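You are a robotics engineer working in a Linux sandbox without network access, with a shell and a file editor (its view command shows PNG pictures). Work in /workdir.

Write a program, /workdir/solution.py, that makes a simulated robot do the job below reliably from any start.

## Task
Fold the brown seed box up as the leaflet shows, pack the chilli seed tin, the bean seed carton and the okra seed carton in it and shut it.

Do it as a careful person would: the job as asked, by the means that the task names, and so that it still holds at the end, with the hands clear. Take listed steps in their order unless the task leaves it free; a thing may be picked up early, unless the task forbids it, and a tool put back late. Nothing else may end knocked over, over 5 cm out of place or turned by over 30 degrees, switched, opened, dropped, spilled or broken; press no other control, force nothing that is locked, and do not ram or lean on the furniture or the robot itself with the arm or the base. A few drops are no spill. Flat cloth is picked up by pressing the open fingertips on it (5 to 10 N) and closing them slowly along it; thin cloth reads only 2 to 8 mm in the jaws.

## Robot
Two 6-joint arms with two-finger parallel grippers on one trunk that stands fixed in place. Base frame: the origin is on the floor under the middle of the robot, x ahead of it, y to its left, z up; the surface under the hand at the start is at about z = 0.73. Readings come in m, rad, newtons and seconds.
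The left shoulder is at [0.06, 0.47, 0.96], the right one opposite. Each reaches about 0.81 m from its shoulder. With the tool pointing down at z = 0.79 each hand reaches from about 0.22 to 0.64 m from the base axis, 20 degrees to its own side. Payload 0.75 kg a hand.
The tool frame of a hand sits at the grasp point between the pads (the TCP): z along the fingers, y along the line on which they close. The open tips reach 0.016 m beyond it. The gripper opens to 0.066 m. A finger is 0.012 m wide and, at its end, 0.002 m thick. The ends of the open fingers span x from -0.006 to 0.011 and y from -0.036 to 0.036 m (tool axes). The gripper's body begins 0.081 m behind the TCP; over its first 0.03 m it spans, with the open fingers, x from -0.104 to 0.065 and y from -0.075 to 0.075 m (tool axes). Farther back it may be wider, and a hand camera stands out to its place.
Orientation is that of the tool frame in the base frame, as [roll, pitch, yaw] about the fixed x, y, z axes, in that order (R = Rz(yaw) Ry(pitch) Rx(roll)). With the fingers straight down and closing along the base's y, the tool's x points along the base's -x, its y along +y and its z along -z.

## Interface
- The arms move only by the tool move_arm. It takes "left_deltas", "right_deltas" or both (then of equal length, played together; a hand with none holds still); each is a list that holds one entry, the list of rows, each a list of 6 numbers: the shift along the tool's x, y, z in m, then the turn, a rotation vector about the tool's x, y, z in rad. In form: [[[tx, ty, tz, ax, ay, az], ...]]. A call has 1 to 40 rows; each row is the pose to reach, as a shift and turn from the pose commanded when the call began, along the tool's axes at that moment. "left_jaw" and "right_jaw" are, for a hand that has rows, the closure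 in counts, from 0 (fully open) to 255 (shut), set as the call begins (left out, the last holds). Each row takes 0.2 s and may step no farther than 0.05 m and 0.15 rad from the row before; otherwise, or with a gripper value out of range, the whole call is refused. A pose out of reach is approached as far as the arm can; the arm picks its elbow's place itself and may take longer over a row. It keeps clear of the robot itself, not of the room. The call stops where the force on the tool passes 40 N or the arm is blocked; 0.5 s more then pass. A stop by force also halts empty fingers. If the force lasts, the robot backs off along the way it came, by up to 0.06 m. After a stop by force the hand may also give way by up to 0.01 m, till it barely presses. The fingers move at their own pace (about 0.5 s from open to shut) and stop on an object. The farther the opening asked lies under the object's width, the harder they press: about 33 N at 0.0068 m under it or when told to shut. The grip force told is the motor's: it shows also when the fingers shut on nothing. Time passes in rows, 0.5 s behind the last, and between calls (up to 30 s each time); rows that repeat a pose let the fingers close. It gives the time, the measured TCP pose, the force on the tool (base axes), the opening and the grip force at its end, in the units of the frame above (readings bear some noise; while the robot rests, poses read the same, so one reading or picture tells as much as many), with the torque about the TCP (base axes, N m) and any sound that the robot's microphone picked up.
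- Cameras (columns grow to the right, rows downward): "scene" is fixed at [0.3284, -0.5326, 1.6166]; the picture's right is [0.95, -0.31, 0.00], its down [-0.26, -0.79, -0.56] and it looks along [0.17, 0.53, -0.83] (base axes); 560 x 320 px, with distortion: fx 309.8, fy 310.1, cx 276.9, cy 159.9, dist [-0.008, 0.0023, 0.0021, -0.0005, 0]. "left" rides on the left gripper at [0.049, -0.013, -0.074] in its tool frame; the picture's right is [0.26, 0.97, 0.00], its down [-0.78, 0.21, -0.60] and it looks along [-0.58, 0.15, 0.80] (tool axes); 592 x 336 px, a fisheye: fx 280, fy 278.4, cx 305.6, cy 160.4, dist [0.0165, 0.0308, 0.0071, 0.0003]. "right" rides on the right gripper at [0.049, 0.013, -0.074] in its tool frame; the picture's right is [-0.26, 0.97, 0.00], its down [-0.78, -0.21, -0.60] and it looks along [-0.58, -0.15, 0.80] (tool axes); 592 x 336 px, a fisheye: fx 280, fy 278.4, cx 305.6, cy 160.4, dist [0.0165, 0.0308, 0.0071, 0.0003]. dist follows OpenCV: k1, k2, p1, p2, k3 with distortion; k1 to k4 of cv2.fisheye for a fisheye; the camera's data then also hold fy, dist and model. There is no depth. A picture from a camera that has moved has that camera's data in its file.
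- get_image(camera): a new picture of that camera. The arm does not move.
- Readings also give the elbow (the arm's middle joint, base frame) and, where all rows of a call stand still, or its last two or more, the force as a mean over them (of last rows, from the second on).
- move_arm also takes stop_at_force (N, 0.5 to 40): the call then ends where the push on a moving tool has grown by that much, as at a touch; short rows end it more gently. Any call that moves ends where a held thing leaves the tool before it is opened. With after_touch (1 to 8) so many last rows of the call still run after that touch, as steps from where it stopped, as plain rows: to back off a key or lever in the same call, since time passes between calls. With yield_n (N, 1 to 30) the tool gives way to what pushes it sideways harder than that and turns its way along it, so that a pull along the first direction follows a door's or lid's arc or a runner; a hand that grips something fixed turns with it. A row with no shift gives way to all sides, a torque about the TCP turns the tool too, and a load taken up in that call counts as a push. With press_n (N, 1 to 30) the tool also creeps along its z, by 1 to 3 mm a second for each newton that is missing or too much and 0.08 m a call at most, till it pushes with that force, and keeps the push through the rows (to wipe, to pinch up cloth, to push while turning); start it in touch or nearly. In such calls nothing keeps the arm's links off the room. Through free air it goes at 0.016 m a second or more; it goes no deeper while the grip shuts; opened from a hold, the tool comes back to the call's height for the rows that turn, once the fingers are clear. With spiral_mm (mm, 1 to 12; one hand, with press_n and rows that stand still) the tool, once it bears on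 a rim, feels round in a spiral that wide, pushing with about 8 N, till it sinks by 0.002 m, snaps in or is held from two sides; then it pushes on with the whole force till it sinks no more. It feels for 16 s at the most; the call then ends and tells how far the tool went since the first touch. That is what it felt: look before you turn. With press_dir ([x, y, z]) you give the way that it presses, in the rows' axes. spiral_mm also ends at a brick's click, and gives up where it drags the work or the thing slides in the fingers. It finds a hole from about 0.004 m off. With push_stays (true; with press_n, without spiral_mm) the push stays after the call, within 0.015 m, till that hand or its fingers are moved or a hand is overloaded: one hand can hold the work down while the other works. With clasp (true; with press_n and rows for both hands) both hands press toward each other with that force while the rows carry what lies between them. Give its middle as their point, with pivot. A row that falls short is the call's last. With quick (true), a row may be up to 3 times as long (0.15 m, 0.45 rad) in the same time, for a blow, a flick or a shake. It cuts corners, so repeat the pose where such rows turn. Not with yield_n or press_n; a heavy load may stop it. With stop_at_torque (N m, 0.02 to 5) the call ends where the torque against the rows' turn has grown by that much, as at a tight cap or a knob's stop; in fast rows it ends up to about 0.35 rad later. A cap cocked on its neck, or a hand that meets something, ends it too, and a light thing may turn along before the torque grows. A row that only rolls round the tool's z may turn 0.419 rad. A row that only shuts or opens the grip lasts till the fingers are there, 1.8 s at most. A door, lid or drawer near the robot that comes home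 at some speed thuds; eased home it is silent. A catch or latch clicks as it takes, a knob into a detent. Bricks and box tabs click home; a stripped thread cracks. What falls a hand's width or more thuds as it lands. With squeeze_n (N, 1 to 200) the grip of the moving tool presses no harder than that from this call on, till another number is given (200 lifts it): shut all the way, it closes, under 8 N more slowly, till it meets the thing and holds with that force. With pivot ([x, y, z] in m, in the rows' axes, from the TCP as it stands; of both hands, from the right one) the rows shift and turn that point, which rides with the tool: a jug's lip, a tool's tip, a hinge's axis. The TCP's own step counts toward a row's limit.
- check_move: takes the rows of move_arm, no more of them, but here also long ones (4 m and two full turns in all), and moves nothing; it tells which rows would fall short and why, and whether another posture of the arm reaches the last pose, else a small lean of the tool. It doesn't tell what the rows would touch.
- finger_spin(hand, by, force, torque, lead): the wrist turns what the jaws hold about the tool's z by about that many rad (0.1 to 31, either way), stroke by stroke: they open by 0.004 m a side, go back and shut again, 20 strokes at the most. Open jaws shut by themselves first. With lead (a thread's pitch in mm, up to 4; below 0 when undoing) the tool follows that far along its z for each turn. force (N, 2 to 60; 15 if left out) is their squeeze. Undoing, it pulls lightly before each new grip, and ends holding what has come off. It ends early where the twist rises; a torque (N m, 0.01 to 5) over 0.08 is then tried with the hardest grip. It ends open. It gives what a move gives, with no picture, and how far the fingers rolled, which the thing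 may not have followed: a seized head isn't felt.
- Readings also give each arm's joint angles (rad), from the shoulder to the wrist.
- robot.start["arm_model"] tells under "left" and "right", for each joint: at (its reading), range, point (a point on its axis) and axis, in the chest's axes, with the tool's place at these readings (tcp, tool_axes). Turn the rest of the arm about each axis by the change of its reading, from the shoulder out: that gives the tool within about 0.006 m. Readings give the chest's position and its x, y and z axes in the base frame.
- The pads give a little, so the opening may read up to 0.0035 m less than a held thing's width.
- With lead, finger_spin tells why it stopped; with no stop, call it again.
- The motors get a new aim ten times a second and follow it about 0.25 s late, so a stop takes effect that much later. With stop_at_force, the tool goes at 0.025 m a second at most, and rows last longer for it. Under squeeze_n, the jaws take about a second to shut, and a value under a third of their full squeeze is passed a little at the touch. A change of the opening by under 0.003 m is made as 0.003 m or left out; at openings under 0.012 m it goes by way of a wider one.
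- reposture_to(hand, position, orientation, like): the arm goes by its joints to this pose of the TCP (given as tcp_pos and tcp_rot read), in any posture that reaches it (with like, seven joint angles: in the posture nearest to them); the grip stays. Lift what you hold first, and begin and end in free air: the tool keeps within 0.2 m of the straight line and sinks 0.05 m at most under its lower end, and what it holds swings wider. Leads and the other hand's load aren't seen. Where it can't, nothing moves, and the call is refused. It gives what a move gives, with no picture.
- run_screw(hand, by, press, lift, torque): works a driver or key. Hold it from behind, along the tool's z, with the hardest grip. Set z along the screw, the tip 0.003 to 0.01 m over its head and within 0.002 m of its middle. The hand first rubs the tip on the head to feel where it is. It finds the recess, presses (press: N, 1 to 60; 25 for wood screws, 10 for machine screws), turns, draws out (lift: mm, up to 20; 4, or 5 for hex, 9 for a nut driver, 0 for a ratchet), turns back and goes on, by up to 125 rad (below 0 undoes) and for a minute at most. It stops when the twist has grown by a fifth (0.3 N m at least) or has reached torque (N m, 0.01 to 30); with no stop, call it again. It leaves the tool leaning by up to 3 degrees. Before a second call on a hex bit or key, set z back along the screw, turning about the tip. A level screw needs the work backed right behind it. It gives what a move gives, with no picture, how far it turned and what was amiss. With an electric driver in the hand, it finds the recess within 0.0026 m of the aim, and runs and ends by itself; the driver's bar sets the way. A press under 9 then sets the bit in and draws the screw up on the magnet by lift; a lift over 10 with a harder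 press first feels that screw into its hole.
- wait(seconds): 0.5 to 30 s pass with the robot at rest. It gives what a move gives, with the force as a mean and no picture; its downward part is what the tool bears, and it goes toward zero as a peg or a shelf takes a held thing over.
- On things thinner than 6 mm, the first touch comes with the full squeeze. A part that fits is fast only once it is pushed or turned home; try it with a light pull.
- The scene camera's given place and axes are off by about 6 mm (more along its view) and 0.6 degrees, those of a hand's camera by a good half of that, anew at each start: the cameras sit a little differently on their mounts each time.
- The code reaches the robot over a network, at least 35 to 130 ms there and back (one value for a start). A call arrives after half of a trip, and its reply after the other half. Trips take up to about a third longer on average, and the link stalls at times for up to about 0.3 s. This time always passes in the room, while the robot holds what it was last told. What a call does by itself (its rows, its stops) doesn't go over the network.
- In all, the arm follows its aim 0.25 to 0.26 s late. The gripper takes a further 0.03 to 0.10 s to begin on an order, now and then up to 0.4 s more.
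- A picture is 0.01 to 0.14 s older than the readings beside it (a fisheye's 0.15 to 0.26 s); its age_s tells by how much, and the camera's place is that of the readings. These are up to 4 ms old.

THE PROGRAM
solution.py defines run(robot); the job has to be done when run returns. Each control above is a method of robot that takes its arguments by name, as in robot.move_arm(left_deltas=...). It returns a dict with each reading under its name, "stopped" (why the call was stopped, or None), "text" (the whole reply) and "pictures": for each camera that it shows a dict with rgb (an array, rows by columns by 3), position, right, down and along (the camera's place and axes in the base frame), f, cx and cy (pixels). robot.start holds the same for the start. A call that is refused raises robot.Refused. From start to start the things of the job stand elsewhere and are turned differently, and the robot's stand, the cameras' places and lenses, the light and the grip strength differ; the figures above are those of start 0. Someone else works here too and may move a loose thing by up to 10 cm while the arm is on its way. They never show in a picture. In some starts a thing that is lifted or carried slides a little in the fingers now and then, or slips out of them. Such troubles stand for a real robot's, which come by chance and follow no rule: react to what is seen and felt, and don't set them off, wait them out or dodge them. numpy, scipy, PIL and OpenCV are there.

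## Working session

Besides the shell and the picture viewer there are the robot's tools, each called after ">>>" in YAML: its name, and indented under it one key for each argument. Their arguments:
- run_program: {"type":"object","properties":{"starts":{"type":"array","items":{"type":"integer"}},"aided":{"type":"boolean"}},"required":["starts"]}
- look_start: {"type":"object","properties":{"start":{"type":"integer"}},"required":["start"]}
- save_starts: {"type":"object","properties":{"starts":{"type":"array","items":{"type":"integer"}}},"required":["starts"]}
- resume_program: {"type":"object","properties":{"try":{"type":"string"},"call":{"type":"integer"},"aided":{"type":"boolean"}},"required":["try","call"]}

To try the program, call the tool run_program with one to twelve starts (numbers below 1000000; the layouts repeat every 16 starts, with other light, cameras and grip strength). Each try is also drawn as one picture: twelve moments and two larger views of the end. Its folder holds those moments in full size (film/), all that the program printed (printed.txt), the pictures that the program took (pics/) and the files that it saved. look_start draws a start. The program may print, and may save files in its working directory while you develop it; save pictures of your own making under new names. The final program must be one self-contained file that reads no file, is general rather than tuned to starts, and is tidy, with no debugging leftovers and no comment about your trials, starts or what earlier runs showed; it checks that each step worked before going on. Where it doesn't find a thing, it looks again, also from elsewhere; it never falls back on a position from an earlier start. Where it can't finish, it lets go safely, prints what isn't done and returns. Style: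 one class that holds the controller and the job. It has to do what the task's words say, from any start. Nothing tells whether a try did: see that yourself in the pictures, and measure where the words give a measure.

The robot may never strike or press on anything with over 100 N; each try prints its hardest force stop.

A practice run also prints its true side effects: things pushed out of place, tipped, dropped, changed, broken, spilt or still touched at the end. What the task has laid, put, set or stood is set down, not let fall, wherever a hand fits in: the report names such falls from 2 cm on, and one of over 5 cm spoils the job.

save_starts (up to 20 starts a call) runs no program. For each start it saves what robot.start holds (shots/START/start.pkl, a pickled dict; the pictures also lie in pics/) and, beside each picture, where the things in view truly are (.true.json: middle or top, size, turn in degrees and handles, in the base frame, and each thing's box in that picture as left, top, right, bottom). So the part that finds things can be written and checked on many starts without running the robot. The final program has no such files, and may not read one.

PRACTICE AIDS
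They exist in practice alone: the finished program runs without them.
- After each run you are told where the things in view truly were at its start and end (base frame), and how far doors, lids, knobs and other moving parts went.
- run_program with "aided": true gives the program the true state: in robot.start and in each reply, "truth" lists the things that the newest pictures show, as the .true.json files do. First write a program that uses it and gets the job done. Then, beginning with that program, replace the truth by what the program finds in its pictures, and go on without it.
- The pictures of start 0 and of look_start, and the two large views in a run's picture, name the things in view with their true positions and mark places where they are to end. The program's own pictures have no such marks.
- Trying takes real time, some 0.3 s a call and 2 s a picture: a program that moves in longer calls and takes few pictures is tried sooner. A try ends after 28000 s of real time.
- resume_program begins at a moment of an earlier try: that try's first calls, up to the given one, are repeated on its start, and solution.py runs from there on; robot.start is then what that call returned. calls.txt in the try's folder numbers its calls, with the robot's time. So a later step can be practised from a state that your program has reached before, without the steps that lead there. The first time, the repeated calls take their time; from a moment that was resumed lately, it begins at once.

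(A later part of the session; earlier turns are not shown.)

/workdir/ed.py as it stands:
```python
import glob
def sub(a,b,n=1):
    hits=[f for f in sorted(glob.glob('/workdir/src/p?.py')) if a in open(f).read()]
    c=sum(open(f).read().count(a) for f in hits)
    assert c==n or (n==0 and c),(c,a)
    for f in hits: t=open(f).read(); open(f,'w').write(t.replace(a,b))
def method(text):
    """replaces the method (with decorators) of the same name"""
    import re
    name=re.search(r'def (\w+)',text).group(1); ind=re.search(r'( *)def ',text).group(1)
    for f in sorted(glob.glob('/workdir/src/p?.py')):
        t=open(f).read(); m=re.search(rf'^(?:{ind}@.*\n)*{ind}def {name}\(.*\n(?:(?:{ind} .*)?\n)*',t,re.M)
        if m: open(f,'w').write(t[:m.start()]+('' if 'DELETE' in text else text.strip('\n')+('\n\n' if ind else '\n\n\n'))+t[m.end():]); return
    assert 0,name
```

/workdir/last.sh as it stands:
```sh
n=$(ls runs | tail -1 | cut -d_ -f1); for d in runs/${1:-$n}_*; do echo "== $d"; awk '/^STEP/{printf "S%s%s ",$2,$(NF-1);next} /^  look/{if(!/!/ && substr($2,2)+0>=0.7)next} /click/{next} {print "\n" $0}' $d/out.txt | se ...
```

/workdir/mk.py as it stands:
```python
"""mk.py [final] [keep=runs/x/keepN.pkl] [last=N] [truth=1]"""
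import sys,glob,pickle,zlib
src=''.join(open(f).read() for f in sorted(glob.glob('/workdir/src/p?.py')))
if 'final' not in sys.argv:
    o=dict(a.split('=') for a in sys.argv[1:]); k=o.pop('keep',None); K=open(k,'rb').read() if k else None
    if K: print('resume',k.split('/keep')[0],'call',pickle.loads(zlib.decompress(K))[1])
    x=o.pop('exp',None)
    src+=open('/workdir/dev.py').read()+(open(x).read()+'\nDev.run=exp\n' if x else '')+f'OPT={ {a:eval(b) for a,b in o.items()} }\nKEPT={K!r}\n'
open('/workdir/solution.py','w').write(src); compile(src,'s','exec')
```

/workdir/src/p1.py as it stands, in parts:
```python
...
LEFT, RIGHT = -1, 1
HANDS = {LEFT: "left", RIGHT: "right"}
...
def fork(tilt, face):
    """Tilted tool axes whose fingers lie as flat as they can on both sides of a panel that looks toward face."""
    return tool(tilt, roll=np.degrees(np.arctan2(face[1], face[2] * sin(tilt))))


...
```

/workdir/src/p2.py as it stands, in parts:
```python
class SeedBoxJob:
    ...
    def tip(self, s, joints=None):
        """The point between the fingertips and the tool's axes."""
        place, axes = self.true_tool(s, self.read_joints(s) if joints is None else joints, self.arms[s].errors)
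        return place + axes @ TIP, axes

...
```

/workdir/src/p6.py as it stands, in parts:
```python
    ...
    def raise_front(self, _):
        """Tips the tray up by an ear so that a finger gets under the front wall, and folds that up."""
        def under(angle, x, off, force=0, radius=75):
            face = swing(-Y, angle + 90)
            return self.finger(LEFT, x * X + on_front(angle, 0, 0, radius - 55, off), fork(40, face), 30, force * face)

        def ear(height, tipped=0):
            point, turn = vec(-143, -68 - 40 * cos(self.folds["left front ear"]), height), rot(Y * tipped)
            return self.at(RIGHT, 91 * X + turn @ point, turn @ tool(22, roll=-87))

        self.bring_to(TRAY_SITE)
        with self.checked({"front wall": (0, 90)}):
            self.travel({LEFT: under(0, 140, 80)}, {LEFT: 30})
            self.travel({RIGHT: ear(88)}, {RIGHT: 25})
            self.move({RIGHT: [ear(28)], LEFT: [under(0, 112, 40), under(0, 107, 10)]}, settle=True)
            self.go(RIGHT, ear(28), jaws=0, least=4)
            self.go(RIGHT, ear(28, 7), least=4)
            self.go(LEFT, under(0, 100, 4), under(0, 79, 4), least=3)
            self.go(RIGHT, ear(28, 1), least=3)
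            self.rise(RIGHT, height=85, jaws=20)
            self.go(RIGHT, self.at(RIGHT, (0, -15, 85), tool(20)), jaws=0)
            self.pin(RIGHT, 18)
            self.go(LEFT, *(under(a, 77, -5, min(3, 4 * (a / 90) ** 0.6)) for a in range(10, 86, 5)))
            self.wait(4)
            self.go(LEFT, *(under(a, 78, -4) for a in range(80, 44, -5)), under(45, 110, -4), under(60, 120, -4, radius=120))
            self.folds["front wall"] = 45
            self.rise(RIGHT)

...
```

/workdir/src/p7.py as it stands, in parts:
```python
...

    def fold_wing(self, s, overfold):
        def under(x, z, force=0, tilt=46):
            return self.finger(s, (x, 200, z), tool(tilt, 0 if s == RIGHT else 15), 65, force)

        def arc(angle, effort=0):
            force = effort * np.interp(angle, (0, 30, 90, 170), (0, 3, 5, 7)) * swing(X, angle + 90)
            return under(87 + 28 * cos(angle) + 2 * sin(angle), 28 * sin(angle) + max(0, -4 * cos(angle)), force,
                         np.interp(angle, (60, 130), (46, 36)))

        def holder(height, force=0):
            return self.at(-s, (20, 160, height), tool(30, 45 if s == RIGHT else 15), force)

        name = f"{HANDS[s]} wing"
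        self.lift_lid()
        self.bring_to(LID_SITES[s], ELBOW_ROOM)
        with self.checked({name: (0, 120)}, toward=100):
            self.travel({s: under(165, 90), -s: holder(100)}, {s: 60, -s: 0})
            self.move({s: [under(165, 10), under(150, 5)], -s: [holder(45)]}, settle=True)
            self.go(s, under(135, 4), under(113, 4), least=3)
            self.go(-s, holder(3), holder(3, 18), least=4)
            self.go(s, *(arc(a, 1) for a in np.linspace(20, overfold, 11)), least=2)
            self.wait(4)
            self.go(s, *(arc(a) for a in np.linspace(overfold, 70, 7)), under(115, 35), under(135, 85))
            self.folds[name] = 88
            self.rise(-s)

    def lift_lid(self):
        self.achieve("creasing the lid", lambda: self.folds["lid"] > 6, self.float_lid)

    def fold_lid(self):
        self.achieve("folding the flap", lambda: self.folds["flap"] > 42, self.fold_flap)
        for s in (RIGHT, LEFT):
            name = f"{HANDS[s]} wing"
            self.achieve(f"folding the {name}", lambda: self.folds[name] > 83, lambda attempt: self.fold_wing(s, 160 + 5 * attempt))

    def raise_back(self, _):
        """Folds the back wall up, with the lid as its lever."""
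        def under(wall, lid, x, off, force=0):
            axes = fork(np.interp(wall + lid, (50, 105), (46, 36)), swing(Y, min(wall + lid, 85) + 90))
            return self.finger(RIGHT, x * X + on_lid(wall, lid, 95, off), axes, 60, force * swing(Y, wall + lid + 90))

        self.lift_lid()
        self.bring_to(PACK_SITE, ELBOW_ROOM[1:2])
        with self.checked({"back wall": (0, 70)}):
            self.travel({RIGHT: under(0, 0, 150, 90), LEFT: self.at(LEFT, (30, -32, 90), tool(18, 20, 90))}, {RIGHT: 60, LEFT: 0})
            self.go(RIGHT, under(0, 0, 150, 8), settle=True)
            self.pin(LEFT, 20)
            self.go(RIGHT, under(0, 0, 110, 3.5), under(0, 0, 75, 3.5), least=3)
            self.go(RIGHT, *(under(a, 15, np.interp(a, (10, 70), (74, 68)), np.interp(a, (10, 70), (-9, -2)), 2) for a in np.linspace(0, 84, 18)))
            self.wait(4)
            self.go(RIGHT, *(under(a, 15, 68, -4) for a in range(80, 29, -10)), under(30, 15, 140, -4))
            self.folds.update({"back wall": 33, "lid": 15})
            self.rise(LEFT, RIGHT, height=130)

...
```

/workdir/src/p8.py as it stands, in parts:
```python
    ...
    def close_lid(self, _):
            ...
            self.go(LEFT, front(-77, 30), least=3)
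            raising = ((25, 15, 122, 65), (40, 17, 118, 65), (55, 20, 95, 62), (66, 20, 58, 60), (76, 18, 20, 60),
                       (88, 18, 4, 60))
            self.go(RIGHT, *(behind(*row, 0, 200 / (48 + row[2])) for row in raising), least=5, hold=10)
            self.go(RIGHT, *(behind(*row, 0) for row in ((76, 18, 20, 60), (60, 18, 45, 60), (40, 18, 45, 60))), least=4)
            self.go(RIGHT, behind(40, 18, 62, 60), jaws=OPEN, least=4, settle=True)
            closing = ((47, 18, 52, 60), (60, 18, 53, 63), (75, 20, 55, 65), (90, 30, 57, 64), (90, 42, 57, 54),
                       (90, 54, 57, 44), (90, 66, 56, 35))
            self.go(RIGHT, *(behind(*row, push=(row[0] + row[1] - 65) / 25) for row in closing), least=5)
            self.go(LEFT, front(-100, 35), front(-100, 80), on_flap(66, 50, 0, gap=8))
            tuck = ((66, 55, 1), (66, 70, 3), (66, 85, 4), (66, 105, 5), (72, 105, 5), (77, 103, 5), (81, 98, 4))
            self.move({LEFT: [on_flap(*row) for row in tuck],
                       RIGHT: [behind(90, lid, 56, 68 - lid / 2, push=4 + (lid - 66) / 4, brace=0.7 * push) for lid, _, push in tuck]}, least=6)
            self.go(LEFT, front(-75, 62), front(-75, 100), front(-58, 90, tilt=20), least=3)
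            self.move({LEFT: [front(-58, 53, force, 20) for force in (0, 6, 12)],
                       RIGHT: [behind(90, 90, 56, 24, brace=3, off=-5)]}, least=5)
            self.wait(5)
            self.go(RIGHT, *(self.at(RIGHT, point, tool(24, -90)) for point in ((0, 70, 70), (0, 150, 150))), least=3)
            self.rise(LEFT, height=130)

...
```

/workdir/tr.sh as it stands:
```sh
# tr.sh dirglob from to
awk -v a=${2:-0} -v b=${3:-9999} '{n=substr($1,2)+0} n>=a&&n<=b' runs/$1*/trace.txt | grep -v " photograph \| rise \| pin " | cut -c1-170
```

>>> run_program:
  starts: [321,322,324,325]
  aided: true

```text
start 321: the program ran to its end; ended at 1001 s after 401 calls; force stops 0; side effects: none; picture: runs/075_start321/film.png
truly, at the start (base frame, m): brown seed box middle [0.47, 0.056, 0.731], turned 157.0 degrees; chilli seed tin middle [0.421, 0.32, 0.74], turned -94.0 degrees; brown seed box inside top [0.469, 0.054, 0.733], turned 157.0 degrees; bean seed carton middle [0.408, -0.302, 0.74], turned -116.0 degrees; okra seed carton middle [0.503, -0.27, 0.74], turned -87.0 degrees; brown seed box lid flap middle [0.363, -0.195, 0.731], turned to -0.0 degrees (shut 90.0, open 0.0); brown seed box lid middle [0.397, -0.115, 0.731], turned to -0.0 degrees (shut 90.0, open 0.0); brown seed box left lid wing middle [0.492, -0.159, 0.731], turned to 0.0 degrees (shut 90.0, open 0.0); brown seed box right lid wing middle [0.299, -0.077, 0.731], turned to 0.0 degrees (shut 90.0, open 0.0); brown seed box back wall middle [0.432, -0.032, 0.731], turned to -0.0 degrees (shut 90.0, open 0.0); brown seed box left back ear middle [0.538, -0.077, 0.731], turned to 0.0 degrees (shut 90.0, open 0.0); brown seed box right side middle [0.363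, 0.101, 0.731], turned to 0.0 degrees (shut 90.0, open 0.0); brown seed box right back ear middle [0.326, 0.014, 0.731], turned to 0.0 degrees (shut 90.0, open 0.0); brown seed box right front ear middle [0.401, 0.191, 0.731], turned to -0.0 degrees (shut 90.0, open 0.0); brown seed box front wall middle [0.507, 0.144, 0.731], turned to -0.0 degrees (shut 90.0, open 0.0); brown seed box left side middle [0.576, 0.011, 0.731], turned to 0.0 degrees (shut 90.0, open 0.0)
truly, at the end (base frame, m): brown seed box wall top middle [0.391, 0.152, 0.78], turned to 81.6 degrees (shut 90.0, open 0.0); brown seed box back wall middle [0.386, 0.011, 0.756], turned to 87.4 degrees (shut 90.0, open 0.0); brown seed box front wall middle [0.391, 0.155, 0.756], turned to 89.5 degrees (shut 90.0, open 0.0); brown seed box inner wall middle [0.391, 0.149, 0.757], turned to 98.8 degrees (shut 90.0, open 0.0); brown seed box lid flap middle [0.391, 0.144, 0.757], turned to 84.2 degrees (shut 90.0, open 0.0); brown seed box lid middle [0.388, 0.076, 0.778], turned to 93.9 degrees (shut 90.0, open 0.0); brown seed box left side middle [0.48, 0.08, 0.756], turned to 89.7 degrees (shut 90.0, open 0.0); brown seed box right side middle [0.297, 0.087, 0.756], turned to 89.7 degrees (shut 90.0, open 0.0)
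truly, parts that move: brown seed box lid flap turns from 90 (shut) to 0 (open) degrees: -0 at the start, -0 to 92.7 on the way, 84.2 at the end; brown seed box lid turns from 90 (shut) to 0 (open) degrees: -0 at the start, -0.1 to 93.9 on the way, 93.9 at the end; brown seed box left lid wing turns from 90 (shut) to 0 (open) degrees: 0 at the start, 0 to 154.3 on the way, 87.8 at the end; brown seed box right lid wing turns from 90 (shut) to 0 (open) degrees: 0 at the start, 0 to 158.3 on the way, 90.5 at the end; brown seed box back wall turns from 90 (shut) to 0 (open) degrees: -0 at the start, -2.7 to 90.5 on the way, 87.4 at the end; brown seed box left back ear turns from 90 (shut) to 0 (open) degrees: 0 at the start, -27.9 to 148.3 on the way, 89.4 at the end; brown seed box right side turns from 90 (shut) to 0 (open) degrees: 0 at the start, 0 to 149.5 on the way, 89.7 at the end; brown seed box right back ear turns from 90 (shut) to 0 (open) degrees: 0 at the start, -33.7 to 147.1 on the way, 89.4 at the end

start 322: the program ran to its end; ended at 1106 s after 446 calls; force stops 0; side effects: none; picture: runs/075_start322/film.png
truly, at the start (base frame, m): brown seed box middle [0.3, 0.098, 0.731], turned -50.0 degrees; chilli seed tin middle [0.334, 0.417, 0.74], turned -92.0 degrees; brown seed box inside top [0.301, 0.099, 0.733], turned -50.0 degrees; bean seed carton middle [0.289, -0.208, 0.74], turned -99.0 degrees; okra seed carton middle [0.383, -0.216, 0.74], turned -76.0 degrees; brown seed box left lid wing middle [0.376, 0.301, 0.731], turned to 0.0 degrees (shut 90.0, open 0.0); brown seed box lid middle [0.441, 0.219, 0.731], turned to -0.0 degrees (shut 90.0, open 0.0); brown seed box lid flap middle [0.507, 0.275,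 0.731], turned to -0.0 degrees (shut 90.0, open 0.0); brown seed box left back ear middle [0.297, 0.248, 0.731], turned to 0.0 degrees (shut 90.0, open 0.0); brown seed box back wall middle [0.373, 0.16, 0.731], turned to -0.0 degrees (shut 90.0, open 0.0); brown seed box right front ear middle [0.3, -0.053, 0.731], turned to -0.0 degrees (shut 90.0, open 0.0); brown seed box right lid wing middle [0.512, 0.141, 0.731], turned to 0.0 degrees (shut 90.0, open 0.0); brown seed box wall top middle [0.206, 0.019, 0.731], turned to -0.0 degrees (shut 90.0, open 0.0); brown seed box right side middle [0.375, 0.01, 0.731], turned to 0.0 degrees (shut 90.0, open 0.0); brown seed box front wall middle [0.227, 0.036, 0.731], turned to -0.0 degrees (shut 90.0, open 0.0); brown seed box inner wall middle [0.185, 0.001, 0.731], turned to -0.0 degrees (shut 90.0, open 0.0)
truly, at the end (base frame, m): brown seed box wall top middle [0.384, 0.156, 0.78], turned to 81.9 degrees (shut 90.0, open 0.0); brown seed box front wall middle [0.384, 0.159, 0.756], turned to 89.5 degrees (shut 90.0, open 0.0); brown seed box inner wall middle [0.384, 0.153, 0.757], turned to 98.5 degrees (shut 90.0, open 0.0); brown seed box lid flap middle [0.384, 0.148, 0.756], turned to 83.9 degrees (shut 90.0, open 0.0); brown seed box back wall middle [0.385, 0.015, 0.756], turned to 87.5 degrees (shut 90.0, open 0.0); brown seed box lid middle [0.384, 0.081, 0.777], turned to 94.3 degrees (shut 90.0, open 0.0); brown seed box left side middle [0.476, 0.088, 0.756], turned to 89.8 degrees (shut 90.0, open 0.0); brown seed box right side middle [0.293, 0.087, 0.756], turned to 89.7 degrees (shut 90.0, open 0.0); box leaflet middle [0.781, 0.211, 0.867], turned -94.0 degrees; blue cloth middle [0.489, -0.389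, 0.747], its own corners [[0.475, -0.384, 0.731], [0.542, -0.405, 0.731], [0.606, -0.356, 0.731], [0.414, -0.334, 0.731]], 28% lying open
truly, parts that move: brown seed box left lid wing turns from 90 (shut) to 0 (open) degrees: 0 at the start, 0 to 150 on the way, 87.8 at the end; brown seed box lid turns from 90 (shut) to 0 (open) degrees: -0 at the start, -0 to 94.3 on the way, 94.3 at the end; brown seed box lid flap turns from 90 (shut) to 0 (open) degrees: -0 at the start, -0 to 93.8 on the way, 83.9 at the end; brown seed box left back ear turns from 90 (shut) to 0 (open) degrees: 0 at the start, -30.4 to 147.2 on the way, 89.4 at the end; brown seed box back wall turns from 90 (shut) to 0 (open) degrees: -0 at the start, -2.6 to 90.5 on the way, 87.5 at the end; brown seed box right front ear turns from 90 (shut) to 0 (open) degrees: -0 at the start, -33.7 to 148.6 on the way, 89.6 at the end; brown seed box right lid wing turns from 90 (shut) to 0 (open) degrees: 0 at the start, 0 to 157.4 on the way, 88.5 at the end; brown seed box wall top turns from 90 (shut) to 0 (open) degrees: -0 at the start, -0 to 97.6 on the way, 81.9 at the end

start 324: the program ran to its end; ended at 1048 s after 412 calls; force stops 0; side effects: none; picture: runs/075_start324/film.png
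truly, at the start (base frame, m): brown seed box middle [0.349, 0.119, 0.731], turned 150.0 degrees; chilli seed tin middle [0.421, 0.348, 0.74], turned -75.0 degrees; brown seed box inside top [0.348, 0.118, 0.733], turned 150.0 degrees; bean seed carton middle [0.338, -0.237, 0.74], turned -112.0 degrees; okra seed carton middle [0.461, -0.278, 0.74], turned -84.0 degrees; brown seed box right side middle [0.249, 0.178, 0.731], turned to 0.0 degrees (shut 90.0, open 0.0); brown seed box front wall middle [0.398, 0.202, 0.731], turned to -0.0 degrees (shut 90.0, open 0.0); brown seed box right front ear middle [0.299, 0.262, 0.731], turned to -0.0 degrees (shut 90.0, open 0.0); brown seed box wall top middle [0.411, 0.226, 0.731], turned to -0.0 degrees (shut 90.0, open 0.0); brown seed box inner wall middle [0.425, 0.249, 0.731], turned to -0.0 degrees (shut 90.0, open 0.0); brown seed box back wall middle [0.301, 0.037, 0.731], turned to -0.0 degrees (shut 90.0, open 0.0); brown seed box lid flap middle [0.212, -0.116, 0.731], turned to -0.0 degrees (shut 90.0, open 0.0); brown seed box right back ear middle [0.202, 0.095, 0.731], turned to 0.0 degrees (shut 90.0, open 0.0); brown seed box lid middle [0.256, -0.041, 0.731], turned to -0.0 degrees (shut 90.0, open 0.0); brown seed box left lid wing middle [0.345, -0.097, 0.731], turned to 0.0 degrees (shut 90.0, open 0.0); brown seed box left side middle [0.449, 0.061, 0.731], turned to -0.0 degrees (shut 90.0, open 0.0)
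truly, at the end (base frame, m): brown seed box wall top middle [0.401, 0.15, 0.78], turned to 82.0 degrees (shut 90.0, open 0.0); brown seed box back wall middle [0.398, 0.009, 0.756], turned to 87.5 degrees (shut 90.0, open 0.0); brown seed box front wall middle [0.401, 0.153, 0.756], turned to 89.5 degrees (shut 90.0, open 0.0); brown seed box inner wall middle [0.401, 0.146, 0.757], turned to 98.4 degrees (shut 90.0, open 0.0); brown seed box lid flap middle [0.401, 0.142, 0.755], turned to 83.6 degrees (shut 90.0, open 0.0); brown seed box lid middle [0.4, 0.074, 0.777], turned to 94.6 degrees (shut 90.0, open 0.0); brown seed box right lid wing middle [0.312, 0.078, 0.759], turned to 89.1 degrees (shut 90.0, open 0.0); brown seed box left side middle [0.491, 0.079, 0.756], turned to 89.8 degrees (shut 90.0, open 0.0); brown seed box right side middle [0.308, 0.083, 0.756], turned to 89.7 degrees (shut 90.0, open 0.0); box leaflet middle [0.825, 0.298, 0.867], turned -118.0 degrees
truly, parts that move: brown seed box right side turns from 90 (shut) to 0 (open) degrees: 0 at the start, 0 to 148.6 on the way, 89.7 at the end; brown seed box front wall turns from 90 (shut) to 0 (open) degrees: -0 at the start, -0.9 to 90 on the way, 89.5 at the end; brown seed box right front ear turns from 90 (shut) to 0 (open) degrees: -0 at the start, -29.1 to 148.9 on the way, 89.6 at the end; brown seed box wall top turns from 90 (shut) to 0 (open) degrees: -0 at the start, -0.1 to 97.3 on the way, 82 at the end; brown seed box inner wall turns from 90 (shut) to 0 (open) degrees: -0 at the start, -0 to 110 on the way, 98.4 at the end; brown seed box back wall turns from 90 (shut) to 0 (open) degrees: -0 at the start, -2.7 to 90.5 on the way, 87.5 at the end; brown seed box lid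 flap turns from 90 (shut) to 0 (open) degrees: -0 at the start, -0 to 91.1 on the way, 83.6 at the end; brown seed box right back ear turns from 90 (shut) to 0 (open) degrees: 0 at the start, -29.7 to 146.6 on the way, 89.4 at the end

start 325: the program ran to its end; ended at 1249 s after 470 calls; force stops 0; side effects: none; picture: runs/075_start325/film.png
truly, at the start (base frame, m): brown seed box middle [0.354, 0.048, 0.731], turned 151.0 degrees; chilli seed tin middle [0.388, 0.344, 0.74], turned -98.0 degrees; brown seed box inside top [0.354, 0.047, 0.733], turned 151.0 degrees; bean seed carton middle [0.339, -0.321, 0.74], turned -114.0 degrees; okra seed carton middle [0.423, -0.289, 0.74], turned -116.0 degrees; brown seed box front wall middle [0.4, 0.133, 0.731], turned to -0.0 degrees (shut 90.0, open 0.0); brown seed box wall top middle [0.413, 0.157, 0.731], turned to -0.0 degrees (shut 90.0, open 0.0); brown seed box inner wall middle [0.426, 0.18, 0.731], turned to 0.0 degrees (shut 90.0, open 0.0); brown seed box left front ear middle [0.502, 0.079, 0.731], turned to -0.0 degrees (shut 90.0, open 0.0); brown seed box right front ear middle [0.299, 0.189, 0.731], turned to -0.0 degrees (shut 90.0, open 0.0); brown seed box left side middle [0.456, -0.007, 0.731], turned to 0.0 degrees (shut 90.0, open 0.0); brown seed box right side middle [0.253, 0.104, 0.731], turned to 0.0 degrees (shut 90.0, open 0.0); brown seed box back wall middle [0.309, -0.036, 0.731], turned to -0.0 degrees (shut 90.0, open 0.0); brown seed box left lid wing middle [0.356, -0.168, 0.731], turned to 0.0 degrees (shut 90.0, open 0.0); brown seed box left back ear middle [0.41, -0.09, 0.731], turned to 0.0 degrees (shut 90.0, open 0.0); brown seed box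 right back ear middle [0.207, 0.02, 0.731], turned to 0.0 degrees (shut 90.0, open 0.0)
truly, at the end (base frame, m): brown seed box middle [0.409, 0.137, 0.731], turned 177.0 degrees; chilli seed tin middle [0.439, 0.107, 0.743], turned -175.0 degrees; brown seed box inside top [0.409, 0.136, 0.733], turned 177.0 degrees; bean seed carton middle [0.365, 0.132, 0.743], turned 87.0 degrees; okra seed carton middle [0.457, 0.154, 0.743], turned 179.0 degrees; brown seed box lid flap middle [0.403, -0.006, 0.9], turned to 76.5 degrees (shut 90.0, open 0.0); brown seed box lid middle [0.403, 0.006, 0.827], turned to 20.5 degrees (shut 90.0, open 0.0); brown seed box right lid wing middle [0.317, 0.025, 0.837], turned to 89.1 degrees (shut 90.0, open 0.0); brown seed box left lid wing middle [0.496, 0.016, 0.837], turned to 74.2 degrees (shut 90.0, open 0.0); brown seed box wall top middle [0.412, 0.206, 0.78], turned to 79.6 degrees (shut 90.0, open 0.0); brown seed box inner wall middle [0.412, 0.202, 0.757], turned to 99.4 degrees (shut 90.0, open 0.0); brown seed box front wall middle [0.413, 0.209, 0.756], turned to 89.5 degrees (shut 90.0, open 0.0); brown seed box back wall middle [0.405, 0.049, 0.749], turned to 45.7 degrees (shut 90.0, open 0.0); brown seed box right back ear middle [0.341, 0.07, 0.756], turned to 86.2 degrees (shut 90.0, open 0.0); brown seed box left side middle [0.501, 0.133, 0.756], turned to 88.5 degrees (shut 90.0, open 0.0); brown seed box left back ear middle [0.471, 0.064, 0.756], turned to 85.2 degrees (shut 90.0, open 0.0)
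truly, parts that move: brown seed box front wall turns from 90 (shut) to 0 (open) degrees: -0 at the start, -0 to 90.6 on the way, 89.5 at the end; brown seed box wall top turns from 90 (shut) to 0 (open) degrees: -0 at the start, -0.1 to 98.4 on the way, 79.6 at the end; brown seed box inner wall turns from 90 (shut) to 0 (open) degrees: 0 at the start, 0 to 110.2 on the way, 99.4 at the end; brown seed box left front ear turns from 90 (shut) to 0 (open) degrees: -0 at the start, -33.8 to 148.5 on the way, 89.9 at the end; brown seed box right front ear turns from 90 (shut) to 0 (open) degrees: -0 at the start, -28.4 to 148.4 on the way, 89.6 at the end; brown seed box left side turns from 90 (shut) to 0 (open) degrees: 0 at the start, 0 to 149.7 on the way, 88.5 at the end; brown seed box right side turns from 90 (shut) to 0 (open) degrees: 0 at the start, 0 to 148.4 on the way, 89.6 at the end; brown seed box back wall turns from 90 (shut) to 0 (open) degrees: -0 at the start, -3.1 to 91.1 on the way, 45.7 at the end
```

```bash
cd /workdir; sh last.sh
```

```text
== runs/075_start321
S0#0 
  cal q0.99 #18 [469.5  56.2 157.1] err [-0.5  0.2  0.1]
S1#18 
  cal q0.91 #56 [385.4  52.2 250.8] err [ 1.4 -0.8 -0.2]
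S2#56 S3#129 
  look9 q0.95 #143 [ 380.4   27.  -104.9] err [ 2.4 -0.   0.1] rfe=95(86)!
  look10 q0.95 #157 [ 380.3   29.8 -105.2] err [ 3.3 -0.2 -0.2] lfe=86(86) rfe=94(86)!
  look11 q0.96 #171 [ 380.5   30.  -105.1] err [ 2.5 -0.  -0.1] lfe=89(86) rfe=92(86)! rbe=85(85)
  look12 q0.96 #185 [ 380.3   29.5 -105. ] err [ 2.3 -0.5 -0. ] lbe=85(86) rfe=92(86)!
S4#185 S5#203 S6#238 S7#305 S8#328 S9#343 S10#358 S11#373 
  look28 q0.82 #401 [ 391.2   83.3 -181.9] err [ 2.2 -0.7  0.1] bw=89(87) l=89(94)! f=88(84) lw=86 rbe=83(89)!
  look29 q0.45 #401 [ 390.6   81.5 -182.1] err [ 1.6 -2.5 -0.1] bw=50(87)! l=16(94)! f=51(84)! rbe=85(89) rw=93(90)
  look30 q0.31 #401 [ 389.7   82.5 -182.4] err [ 0.7 -1.5 -0.4] bw=47(87)! l=42(94)! f=58(84)! lbe=85(89) rbe=85(89) rw=91(90)
The box is folded, packed and shut.
END 401 1000.8 fw=90 wt=82 iw=99 bw=87 l=94 f=84 ls=90 lfe=90 lbe=89 lw=88 rs=90 rfe=90 rbe=89 rw=90
== runs/075_start322
S0#0 
  cal q0.97 #18 [305.6  92.2 309.8] err [ 5.6 -5.8 -0.2]
S1#18 
  cal q0.92 #56 [377.9  42.2 249.6] err [ 2.9 -6.8 -0.4]
S2#56 S3#129 S4#185 S5#248 
  look17 q0.97 #263 [ 372.1   25.6 -102.7] err [ 4.1 -6.4 -0.7] wt=51(46)!
S6#283 S7#350 S8#373 S9#388 S10#403 S11#418 
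  look31 q0.81 #446 [ 388.    80.5 -180.2] err [ 4.  -7.5 -0.2] bw=89(88) l=89(94)! f=88(84) lw=84(88) rbe=82(89)!
  look32 q0.49 #446 [ 387.7   78.4 -180.4] err [ 3.7 -9.6 -0.4] bw=51(88)! l=18(94)! f=50(84)! rbe=84(89)! rw=86(88)
  look33 q0.43 #446 [ 387.7   78.7 -180.6] err [ 3.7 -9.3 -0.6] bw=49(88)! l=41(94)! f=61(84)! lbe=84(89)! rbe=84(89)!
The box is folded, packed and shut.
END 446 1106.1 fw=90 wt=82 iw=98 bw=88 l=94 f=84 ls=90 lfe=90 lbe=89 lw=88 rs=90 rfe=90 rbe=89 rw=88
== runs/075_start324
S0#0 
  cal q0.97 #18 [344.1 119.5 150. ] err [-4.9  0.5 -0. ]
S1#18 
  cal q0.91 #66 [384.2  44.6 252.6] err [-7.8  0.6  0.6]
S2#66 S3#139 
  look11 q0.96 #167 [ 377.3   28.3 -104.4] err [-6.7  0.3  0.6] lfe=89(86) rs=85(86) rfe=92(86)!
  look12 q0.93 #181 [ 377.5   27.7 -104.3] err [-7.5  0.7  0.7] lfe=91(86) rfe=92(86)! rbe=85(85)
  look13 q0.94 #195 [ 378.1   27.8 -104.2] err [-6.9  0.8  0.8] lfe=90(86) lbe=85(86) rfe=92(86)!
S4#195 S5#213 S6#248 S7#315 S8#338 S9#353 S10#368 S11#383 
  look29 q0.80 #412 [ 393.1   81.6 -180.9] err [-6.9  0.6  0.1] bw=90(88) l=89(95)! f=88(84) lbe=85(89) rbe=83(89)!
  look30 q0.46 #412 [ 392.5   79.6 -181. ] err [-7.5 -1.4 -0. ] bw=49(88)! l=19(95)! f=50(84)! lbe=85(89) rbe=84(89)!
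  look31 q0.33 #412 [ 392.    80.3 -181.2] err [-8.  -0.7 -0.2] bw=45(88)! l=44(95)! f=44(84)! lbe=85(89) rbe=84(89)!
The box is folded, packed and shut.
END 412 1048.1 fw=90 wt=82 iw=98 bw=88 l=95 f=84 ls=90 lfe=90 lbe=89 lw=88 rs=90 rfe=90 rbe=89 rw=89
== runs/075_start325
S0#0 
  cal q0.96 #18 [351.9  50.1 151.2] err [-2.1  2.1  0.2]
S1#18 
  cal q0.84 #56 [381.5  53.8 249. ] err [-3.5  1.8  0. ]
S2#56 
  look8 q0.68 #129 [ 381.3   27.8 -104.1] err [-1.7  1.8 -0.1] ls=89(89) lfe=-17(-16) lbe=-15(-16) rs=88(89) rfe=-15(-13) rbe=-13(-14)
S3#129 S4#185 S5#203 
  look14 q0.80 #218 [ 387.9   28.4 -104. ] err [-2.1  1.4 -0. ] wt=51(47) lfe=90(86) rfe=91(86)!
S6#238 S7#305 S8#328 S9#343 S10#358 S11#373 
  look28 q0.61 #402 [ 402.   108.7 -182.4] err [-1.  -0.3 -0.4] bw=89(47)! l=88(21)! f=87(73)! lw=82(75)!
  look29 q0.79 #402 [ 401.   108.8 -182.4] err [-2.  -0.2 -0.4] bw=48(47) l=20(21) f=46(73)! lbe=88 lw=76(75) rbe=91(86) rw=88(89)
  look30 q0.69 #402 [ 401.2  109.7 -182.5] err [-1.8  0.7 -0.5] bw=45(47) l=36(21)! f=55(73)! lw=84(75)! rbe=91(86) rw=94(89)!
  look31 q0.62 #421 [ 410.5  140.8 -182.5] err [-0.5  0.8 -0.5] bw=88(45)! l=88(20)! f=87(76)! lw=76(74) rbe=91(86) rw=88(89)
  look32 q0.78 #421 [ 409.3  140.3 -182.4] err [-1.7  0.3 -0.4] bw=41(45) l=27(20)! f=46(76)! rbe=91(86)!
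  look33 q0.91 #421 [ 409.3  140.2 -182.5] err [-1.7  0.2 -0.5] bw=39(45)! l=30(20)! f=72(76) rbe=92(86)!
  look35 q0.63 #450 [ 399.3  109.6 -182.4] err [-0.7 -0.4 -0.4] bw=89(45)! l=87(21)! f=87(76)! rbe=90(86)
  look36 q0.85 #450 [ 398.6  110.  -182.6] err [-1.4 -0.  -0.6] bw=43(45) l=24(21) f=75(76) rbe=92(86)!
  look37 q0.59 #450 [ 398.9  109.9 -182.5] err [-1.1 -0.1 -0.5] bw=40(45) l=30(21)! f=71(76)! rbe=92(86)!
  look38 q0.61 #469 [ 408.   138.  -182.8] err [-1.   1.   0.2] bw=88(46)! l=88(20)! f=87(76)! rbe=92(86)!
  look39 q0.89 #469 [ 407.1  137.9 -182.7] err [-1.9  0.9  0.3] bw=42(46) l=27(20)! f=74(76) lw=73(74) rbe=92(86)!
  look40 q0.88 #469 [ 407.1  138.1 -182.7] err [-1.9  1.1  0.3] bw=41(46) l=27(20)! rbe=92(86)!
Gave up, as shutting the lid did not work. Not done: shutting the box.
END 470 1249.0 fw=90 wt=80 iw=99 bw=46 l=20 f=76 ls=88 lfe=90 lbe=100 lw=74 rs=90 rfe=90 rbe=86 rw=89
```

```bash
cd /workdir && grep -B1 -A8 "S6\|STEP 6" runs/075_start325/out.txt | grep "lw=" | cut -c1-150; sh tr.sh 075_start325 385 416; echo; grep -A4 "STEP 4" runs/075_start322/out.txt; sh tr.sh 075_start322 188 200
```

```text
  look21 q0.92 #305 [ 322.6   63.3 -103.8] err [-2.4  1.3  0.2] lw=84(85)
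#385 close_lid | l 1,-90,30 e 1,-0,0 F 8,-4,7 w66 | r 0,250,58 e 0,0,-1 F 6,3,7 w0 | box -3,1,0 t0 
#386 close_lid | l 0,-78,29 e 0,-1,-1 F 8,-6,6 w66 | box -3,2,0 t0 
#387 close_lid | r 1,73,53 e 1,-2,1 F 5,8,6 w0 | box -3,3,0 t0 bw=90 l=20 lbe=90 rbe=90
#388 close_lid | r 1,134,67 e 1,-1,-1 F -2,-2,4 w0 | box -3,3,0 t0 bw=41 l=16 lbe=86
#389 close_lid | r 3,160,53 e 3,-0,-1 F -2,-2,5 w66 | box -3,3,0 t0 rbe=86
#390 close_lid | r -12,52,72 e -12,4,18 F 11,28,20 w65 | box -14,-6,1 t0 bw=91 l=42 lbe=103 lw=78 rbe=103
#391 close_lid | l 0,-78,105 e 0,-1,2 F 2,-1,-7 w66 | box -13,-12,1 t0 lbe=105 rbe=105
#393 close_lid | l 4,-61,56 e 4,4,1 F -1,2,3 w66 | r -8,38,73 e -8,-7,28 F 8,17,22 w66 | box -12,-24,0 t0 lbe=102 rbe=102
#394 close_lid | l -2,-75,78 e -2,-17,-12 F 15,-24,-4 w66 | box -13,-25,0 t0 l=40 f=84 lbe=98 rbe=98
#395 close_lid | l 2,-63,47 e 2,-5,-6 F -10,3,9 w66 | r -11,34,74 e -11,-11,33 F 5,14,18 w66 | box -14,-29,0 t0 l=42 f=123
#397 close_lid | r 2,149,152 e 2,-1,2 F -9,-9,-3 w66 | box -14,-30,0 t0 ls=88
#402 sight okra pic86 [447. 123.] 0 q0.69 err [-1. -0.] 1
#403 close_lid | r 26,360,203 e -0,-0,3 F -9,-7,-0 w0 | box -2,-0,0 t0 
#404 close_lid | l 0,-101,88 e 0,-1,-2 F -3,1,3 w66 | r 2,291,128 e 2,1,-2 F -2,-1,4 w0 | box -2,-0,0 t0 lbe=85
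#405 close_lid | l 2,-91,31 e 2,-1,1 F 9,-3,5 w66 | r 1,252,57 e 1,2,-2 F 7,4,6 w0 | box -2,-0,0 t0 
#406 close_lid | l 1,-76,28 e 1,1,-2 F 8,-5,5 w66 | box -2,4,0 t0 
#407 close_lid | r 1,71,56 e 1,-4,5 F 6,12,9 w0 | box -3,4,0 t0 bw=91 l=27 lbe=90 rbe=90
#408 close_lid | r 0,133,67 e 0,-2,-1 F -1,-2,4 w0 | box -3,4,0 t0 bw=48 l=22 lbe=86
#409 close_lid | r -1,160,53 e -1,-0,-0 F -2,-2,4 w66 | box -3,4,0 t0 
#410 close_lid | r -15,52,72 e -15,4,18 F 10,30,18 w65 | box -17,-7,1 t0 bw=91 l=42 lbe=102 rbe=102
#411 close_lid | l 0,-77,103 e 0,-1,0 F 2,-2,-6 w66 | box -14,-13,0 t0 lbe=104 rbe=104
#413 close_lid | l 4,-61,56 e 4,4,1 F -0,0,2 w66 | r -5,37,71 e -5,-9,26 F 9,20,20 w66 | box -8,-29,0 t0 lbe=94 rbe=94
#414 close_lid | l -2,-65,85 e -2,-7,-5 F 11,-9,-1 w66 | box -9,-29,0 t0 f=121
#415 close_lid | l 3,-62,45 e 3,-4,-8 F -2,-1,9 w66 | r -6,34,72 e -6,-11,31 F 7,16,16 w66 | box -10,-33,0 t0 f=128

STEP 4 folding the front wall #185 t=416
  look13 q0.97 #203 [ 374.4   22.8 -102.6] err [ 4.4 -7.2 -0.6]
  look14 q0.99 #221 [ 373.6   19.3 -100.9] err [ 3.6 -6.7 -0.9]
  look15 q0.98 #230 [ 371.6   27.9 -104.8] err [ 3.6 -6.1 -0.8]
  look16 q0.97 #248 [ 372.5   25.9 -103.1] err [ 3.5 -7.1 -0.1] fw=45(44)
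#188 raise_front | r -53,-73,28 e -1,-1,-0 F -3,0,5 w25 | l -95,-148,19 e 0,-1,-2 F -4,-7,6 w30 | box -5,-4,1 t0 
#189 raise_front | r -53,-73,27 e -1,-1,-1 F -2,2,6 w2 | box -7,-7,1 t0 
#190 raise_front | r -47,-72,42 e 0,0,-3 F -19,5,-5 w2 | box -4,-6,1 t5 ls=89
#191 raise_front | l -69,-147,14 e -2,-1,-2 F -5,-7,8 w30 | box -4,-6,1 t5 
#192 raise_front | r -50,-71,31 e 1,1,0 F 19,-4,4 w2 | box -5,-6,1 t1 fw=2
#194 raise_front | r -1,-15,84 e -1,0,-1 F -18,6,-5 w0 | box -3,-6,2 t1 
#197 raise_front | l -79,-63,77 e -3,5,1 F -3,-10,3 w30 | box -2,-6,2 t0 fw=0
#199 raise_front | l -117,-120,109 e -1,1,2 F 5,10,-7 w30 | box -2,-6,2 t0 
```

```bash
cd /workdir && for d in runs/075_*; do grep fold_wing $d/trace.txt | grep "w=1[0-9][0-9]" | cut -c1-130; grep "STEP 7" -B4 $d/out.txt | grep -o "[lr]w=[^ ]*" | xargs; done
```

```text
#279 fold_wing | r 35,198,31 e 0,-2,-1 F 12,-6,9 w60 | box -2,-6,-0 t2 rw=155
#299 fold_wing | l -36,205,30 e 0,-2,-2 F -8,-14,9 w60 | box 7,-7,-1 t7 lw=151
rw=91(91) lw=89(89)
#324 fold_wing | r 37,198,31 e 2,-2,-1 F 13,-7,7 w59 | box -7,-10,0 t3 rw=155
#344 fold_wing | l -33,203,32 e 3,-4,-1 F -7,-13,8 w60 | box 3,-10,-1 t8 lw=147
rw=90(91) lw=85(86)
#289 fold_wing | r 37,199,31 e 1,-1,-2 F 12,-7,10 w60 | box -6,3,-0 t3 rw=156
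#309 fold_wing | l -36,203,30 e -0,-3,-2 F -5,-4,9 w60 | box 6,3,-2 t7 lw=144
rw=91(92) lw=86(86)
#279 fold_wing | r 36,198,31 e 1,-2,-1 F 9,-4,9 w60 | box -3,-0,-0 t2 rw=155
#299 fold_wing | l -35,205,30 e 0,-2,-2 F -7,-12,9 w60 | box 9,-3,-2 t6 lw=143
rw=90(91) lw=84(85)
```

```bash
cd /workdir && sh tr.sh 075_start325 275 302 | grep fold_wing; sh tr.sh 075_start324 305 312
```

```text
#275 fold_wing | r 142,198,113 e -0,-2,-1 F -10,7,-6 w60 | l -21,162,104 e -1,2,4 F -2,-6,4 w0 | box 0,3,-0 t0 
#276 fold_wing | r 128,200,27 e 1,0,-1 F 8,-5,5 w60 | l -18,159,45 e 2,-1,0 F 1,3,4 w0 | box 0,3,-0 t0 
#277 fold_wing | r 91,200,28 e 1,0,0 F 9,-4,5 w60 | box 0,3,-0 t0 
#278 fold_wing | l -19,157,2 e 1,-3,-1 F 5,19,14 w0 | box -3,-0,-0 t2 bw=-3 l=4 rw=15
#279 fold_wing | r 36,198,31 e 1,-2,-1 F 9,-4,9 w60 | box -3,-0,-0 t2 rw=155
#281 fold_wing | r 111,200,108 e -2,0,-1 F -11,5,-7 w60 | box -3,-0,-0 t2 rw=91
#295 fold_wing | l -143,205,112 e -0,-0,-2 F -0,-15,3 w60 | r 19,160,100 e -1,0,0 F 14,-9,3 w0 | box 1,2,-0 t0 
#296 fold_wing | l -130,205,27 e -1,-1,-1 F -2,-15,5 w60 | r 21,161,46 e 1,1,1 F -3,2,3 w0 | box 1,2,-0 t0 
#297 fold_wing | l -91,206,29 e 0,0,2 F -3,-16,6 w60 | box 7,-1,-2 t0 l=11
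#298 fold_wing | r 21,161,2 e 1,1,-1 F -9,5,16 w0 | box 9,-3,-2 t6 l=8 lw=10
#299 fold_wing | l -35,205,30 e 0,-2,-2 F -7,-12,9 w60 | box 9,-3,-2 t6 lw=143
#301 fold_wing | l -114,208,108 e -1,2,-0 F 3,17,-6 w60 | box 9,-3,-2 t6 lw=85
#305 fold_wing | l -143,205,112 e -0,-1,-1 F -0,-15,3 w60 | r 20,160,101 e -0,-0,1 F 16,-10,2 w0 | box -2,6,-0 t0 
#306 fold_wing | l -128,206,28 e 0,0,-0 F -2,-13,6 w60 | r 20,160,46 e -0,0,1 F -3,3,4 w0 | box -2,6,-0 t0 
#307 fold_wing | l -91,206,28 e 0,0,1 F -3,-8,4 w60 | box 3,3,-2 t0 
#308 fold_wing | r 22,160,3 e 2,-0,-0 F -15,9,16 w0 | box 6,3,-2 t7 lw=11
#309 fold_wing | l -36,203,30 e -0,-3,-2 F -5,-4,9 w60 | box 6,3,-2 t7 lw=144
#311 fold_wing | l -114,206,108 e -1,0,-1 F 3,13,-5 w60 | box 6,2,-2 t7 lw=86
```

```bash
cd /workdir && python3 - <<'E'
from ed import *
sub('under(135, 4), under(113, 4)','under(135, 3), under(119, 3)')
sub('self.folds[name] > 83, lambda attempt: self.fold_wing(s, 160 + 5 * attempt)','self.folds[name] > 88, partial(self.fold_wing, s)')
sub('def fold_wing(self, s, overfold):','def fold_wing(self, s, attempt):')
sub('''        name = f"{HANDS[s]} wing"
        self.lift_lid()''','''        name, overfold = f"{HANDS[s]} wing", min(166 + 4 * attempt, 174)
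        self.lift_lid()''')
sub('self.folds[name] = 88\n','self.folds[name] = 92\n')
sub('under(0, 0, 75, 3.5)','under(0, 0, 78, 3.5)')
sub('fork(40, face), 30, force * face)','fork(40, face), 40, force * face)')
sub('under(0, 140, 80)}, {LEFT: 30})','under(0, 140, 80)}, {LEFT: 40})')
sub('under(0, 79, 4)','under(0, 75, 4)')
sub('under(a, 77, -5, min(3','under(a, max(76 - a / 5, 70), -5, min(3')
sub('under(a, 78, -4) for','under(a, 71, -4) for')
sub('''for row in closing), least=5)
''','''for row in closing), least=5)
            if np.linalg.norm(self.tip(RIGHT)[0] - self.arms[RIGHT].aim[0]) > 12:
                raise RuntimeError("the lid is caught")
''')
E
python3 dry.py 0 | grep -v "close_lid\|t="; python3 mk.py
sed -i 's|if(!/!/ \&\& substr($2,2)+0>=0.7)next}|x=$0; gsub(/[lr][fb]e=[^ ]*/,"",x); if(x!~/!/ \&\& substr($2,2)+0>=0.7 \|\| /l=[0-9]*\\(9[345]\\)/)next}|' last.sh; cat last.sh
```

```text
LAYOUT 0
    [479.22  34.35 167.83] 0
   slid [389.22  44.35 227.24] goal [ 385.   45. -108.] clear [14. 25.] 14.0
   slid [385.  45. 252.] goal [ 385.   45. -108.] clear [25. 25.] 25.0
    raise_front:1093 GAP22
    raise_front:1094 GAP19
    float_lid:1210 l:far580
n=$(ls runs | tail -1 | cut -d_ -f1); for d in runs/${1:-$n}_*; do echo "== $d"; awk '/^STEP/{printf "S%s%s ",$2,$(NF-1);next} /^  look/{x=$0; gsub(/[lr][fb]e=[^ ]*/,"",x); if(x!~/!/ && substr($2,2)+0>=0.7 || /l=[0-9]*\(9[345]\)/)next} /click/{next} {print "\n" $0}' $d/out.txt | sed 's/ (the readings are.*//; s/; the commanded pose.*//; s/a move was cut short: //; s/the force on the tool passed its limit at//' | grep -v '^$' | cut -c1-170; done
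```

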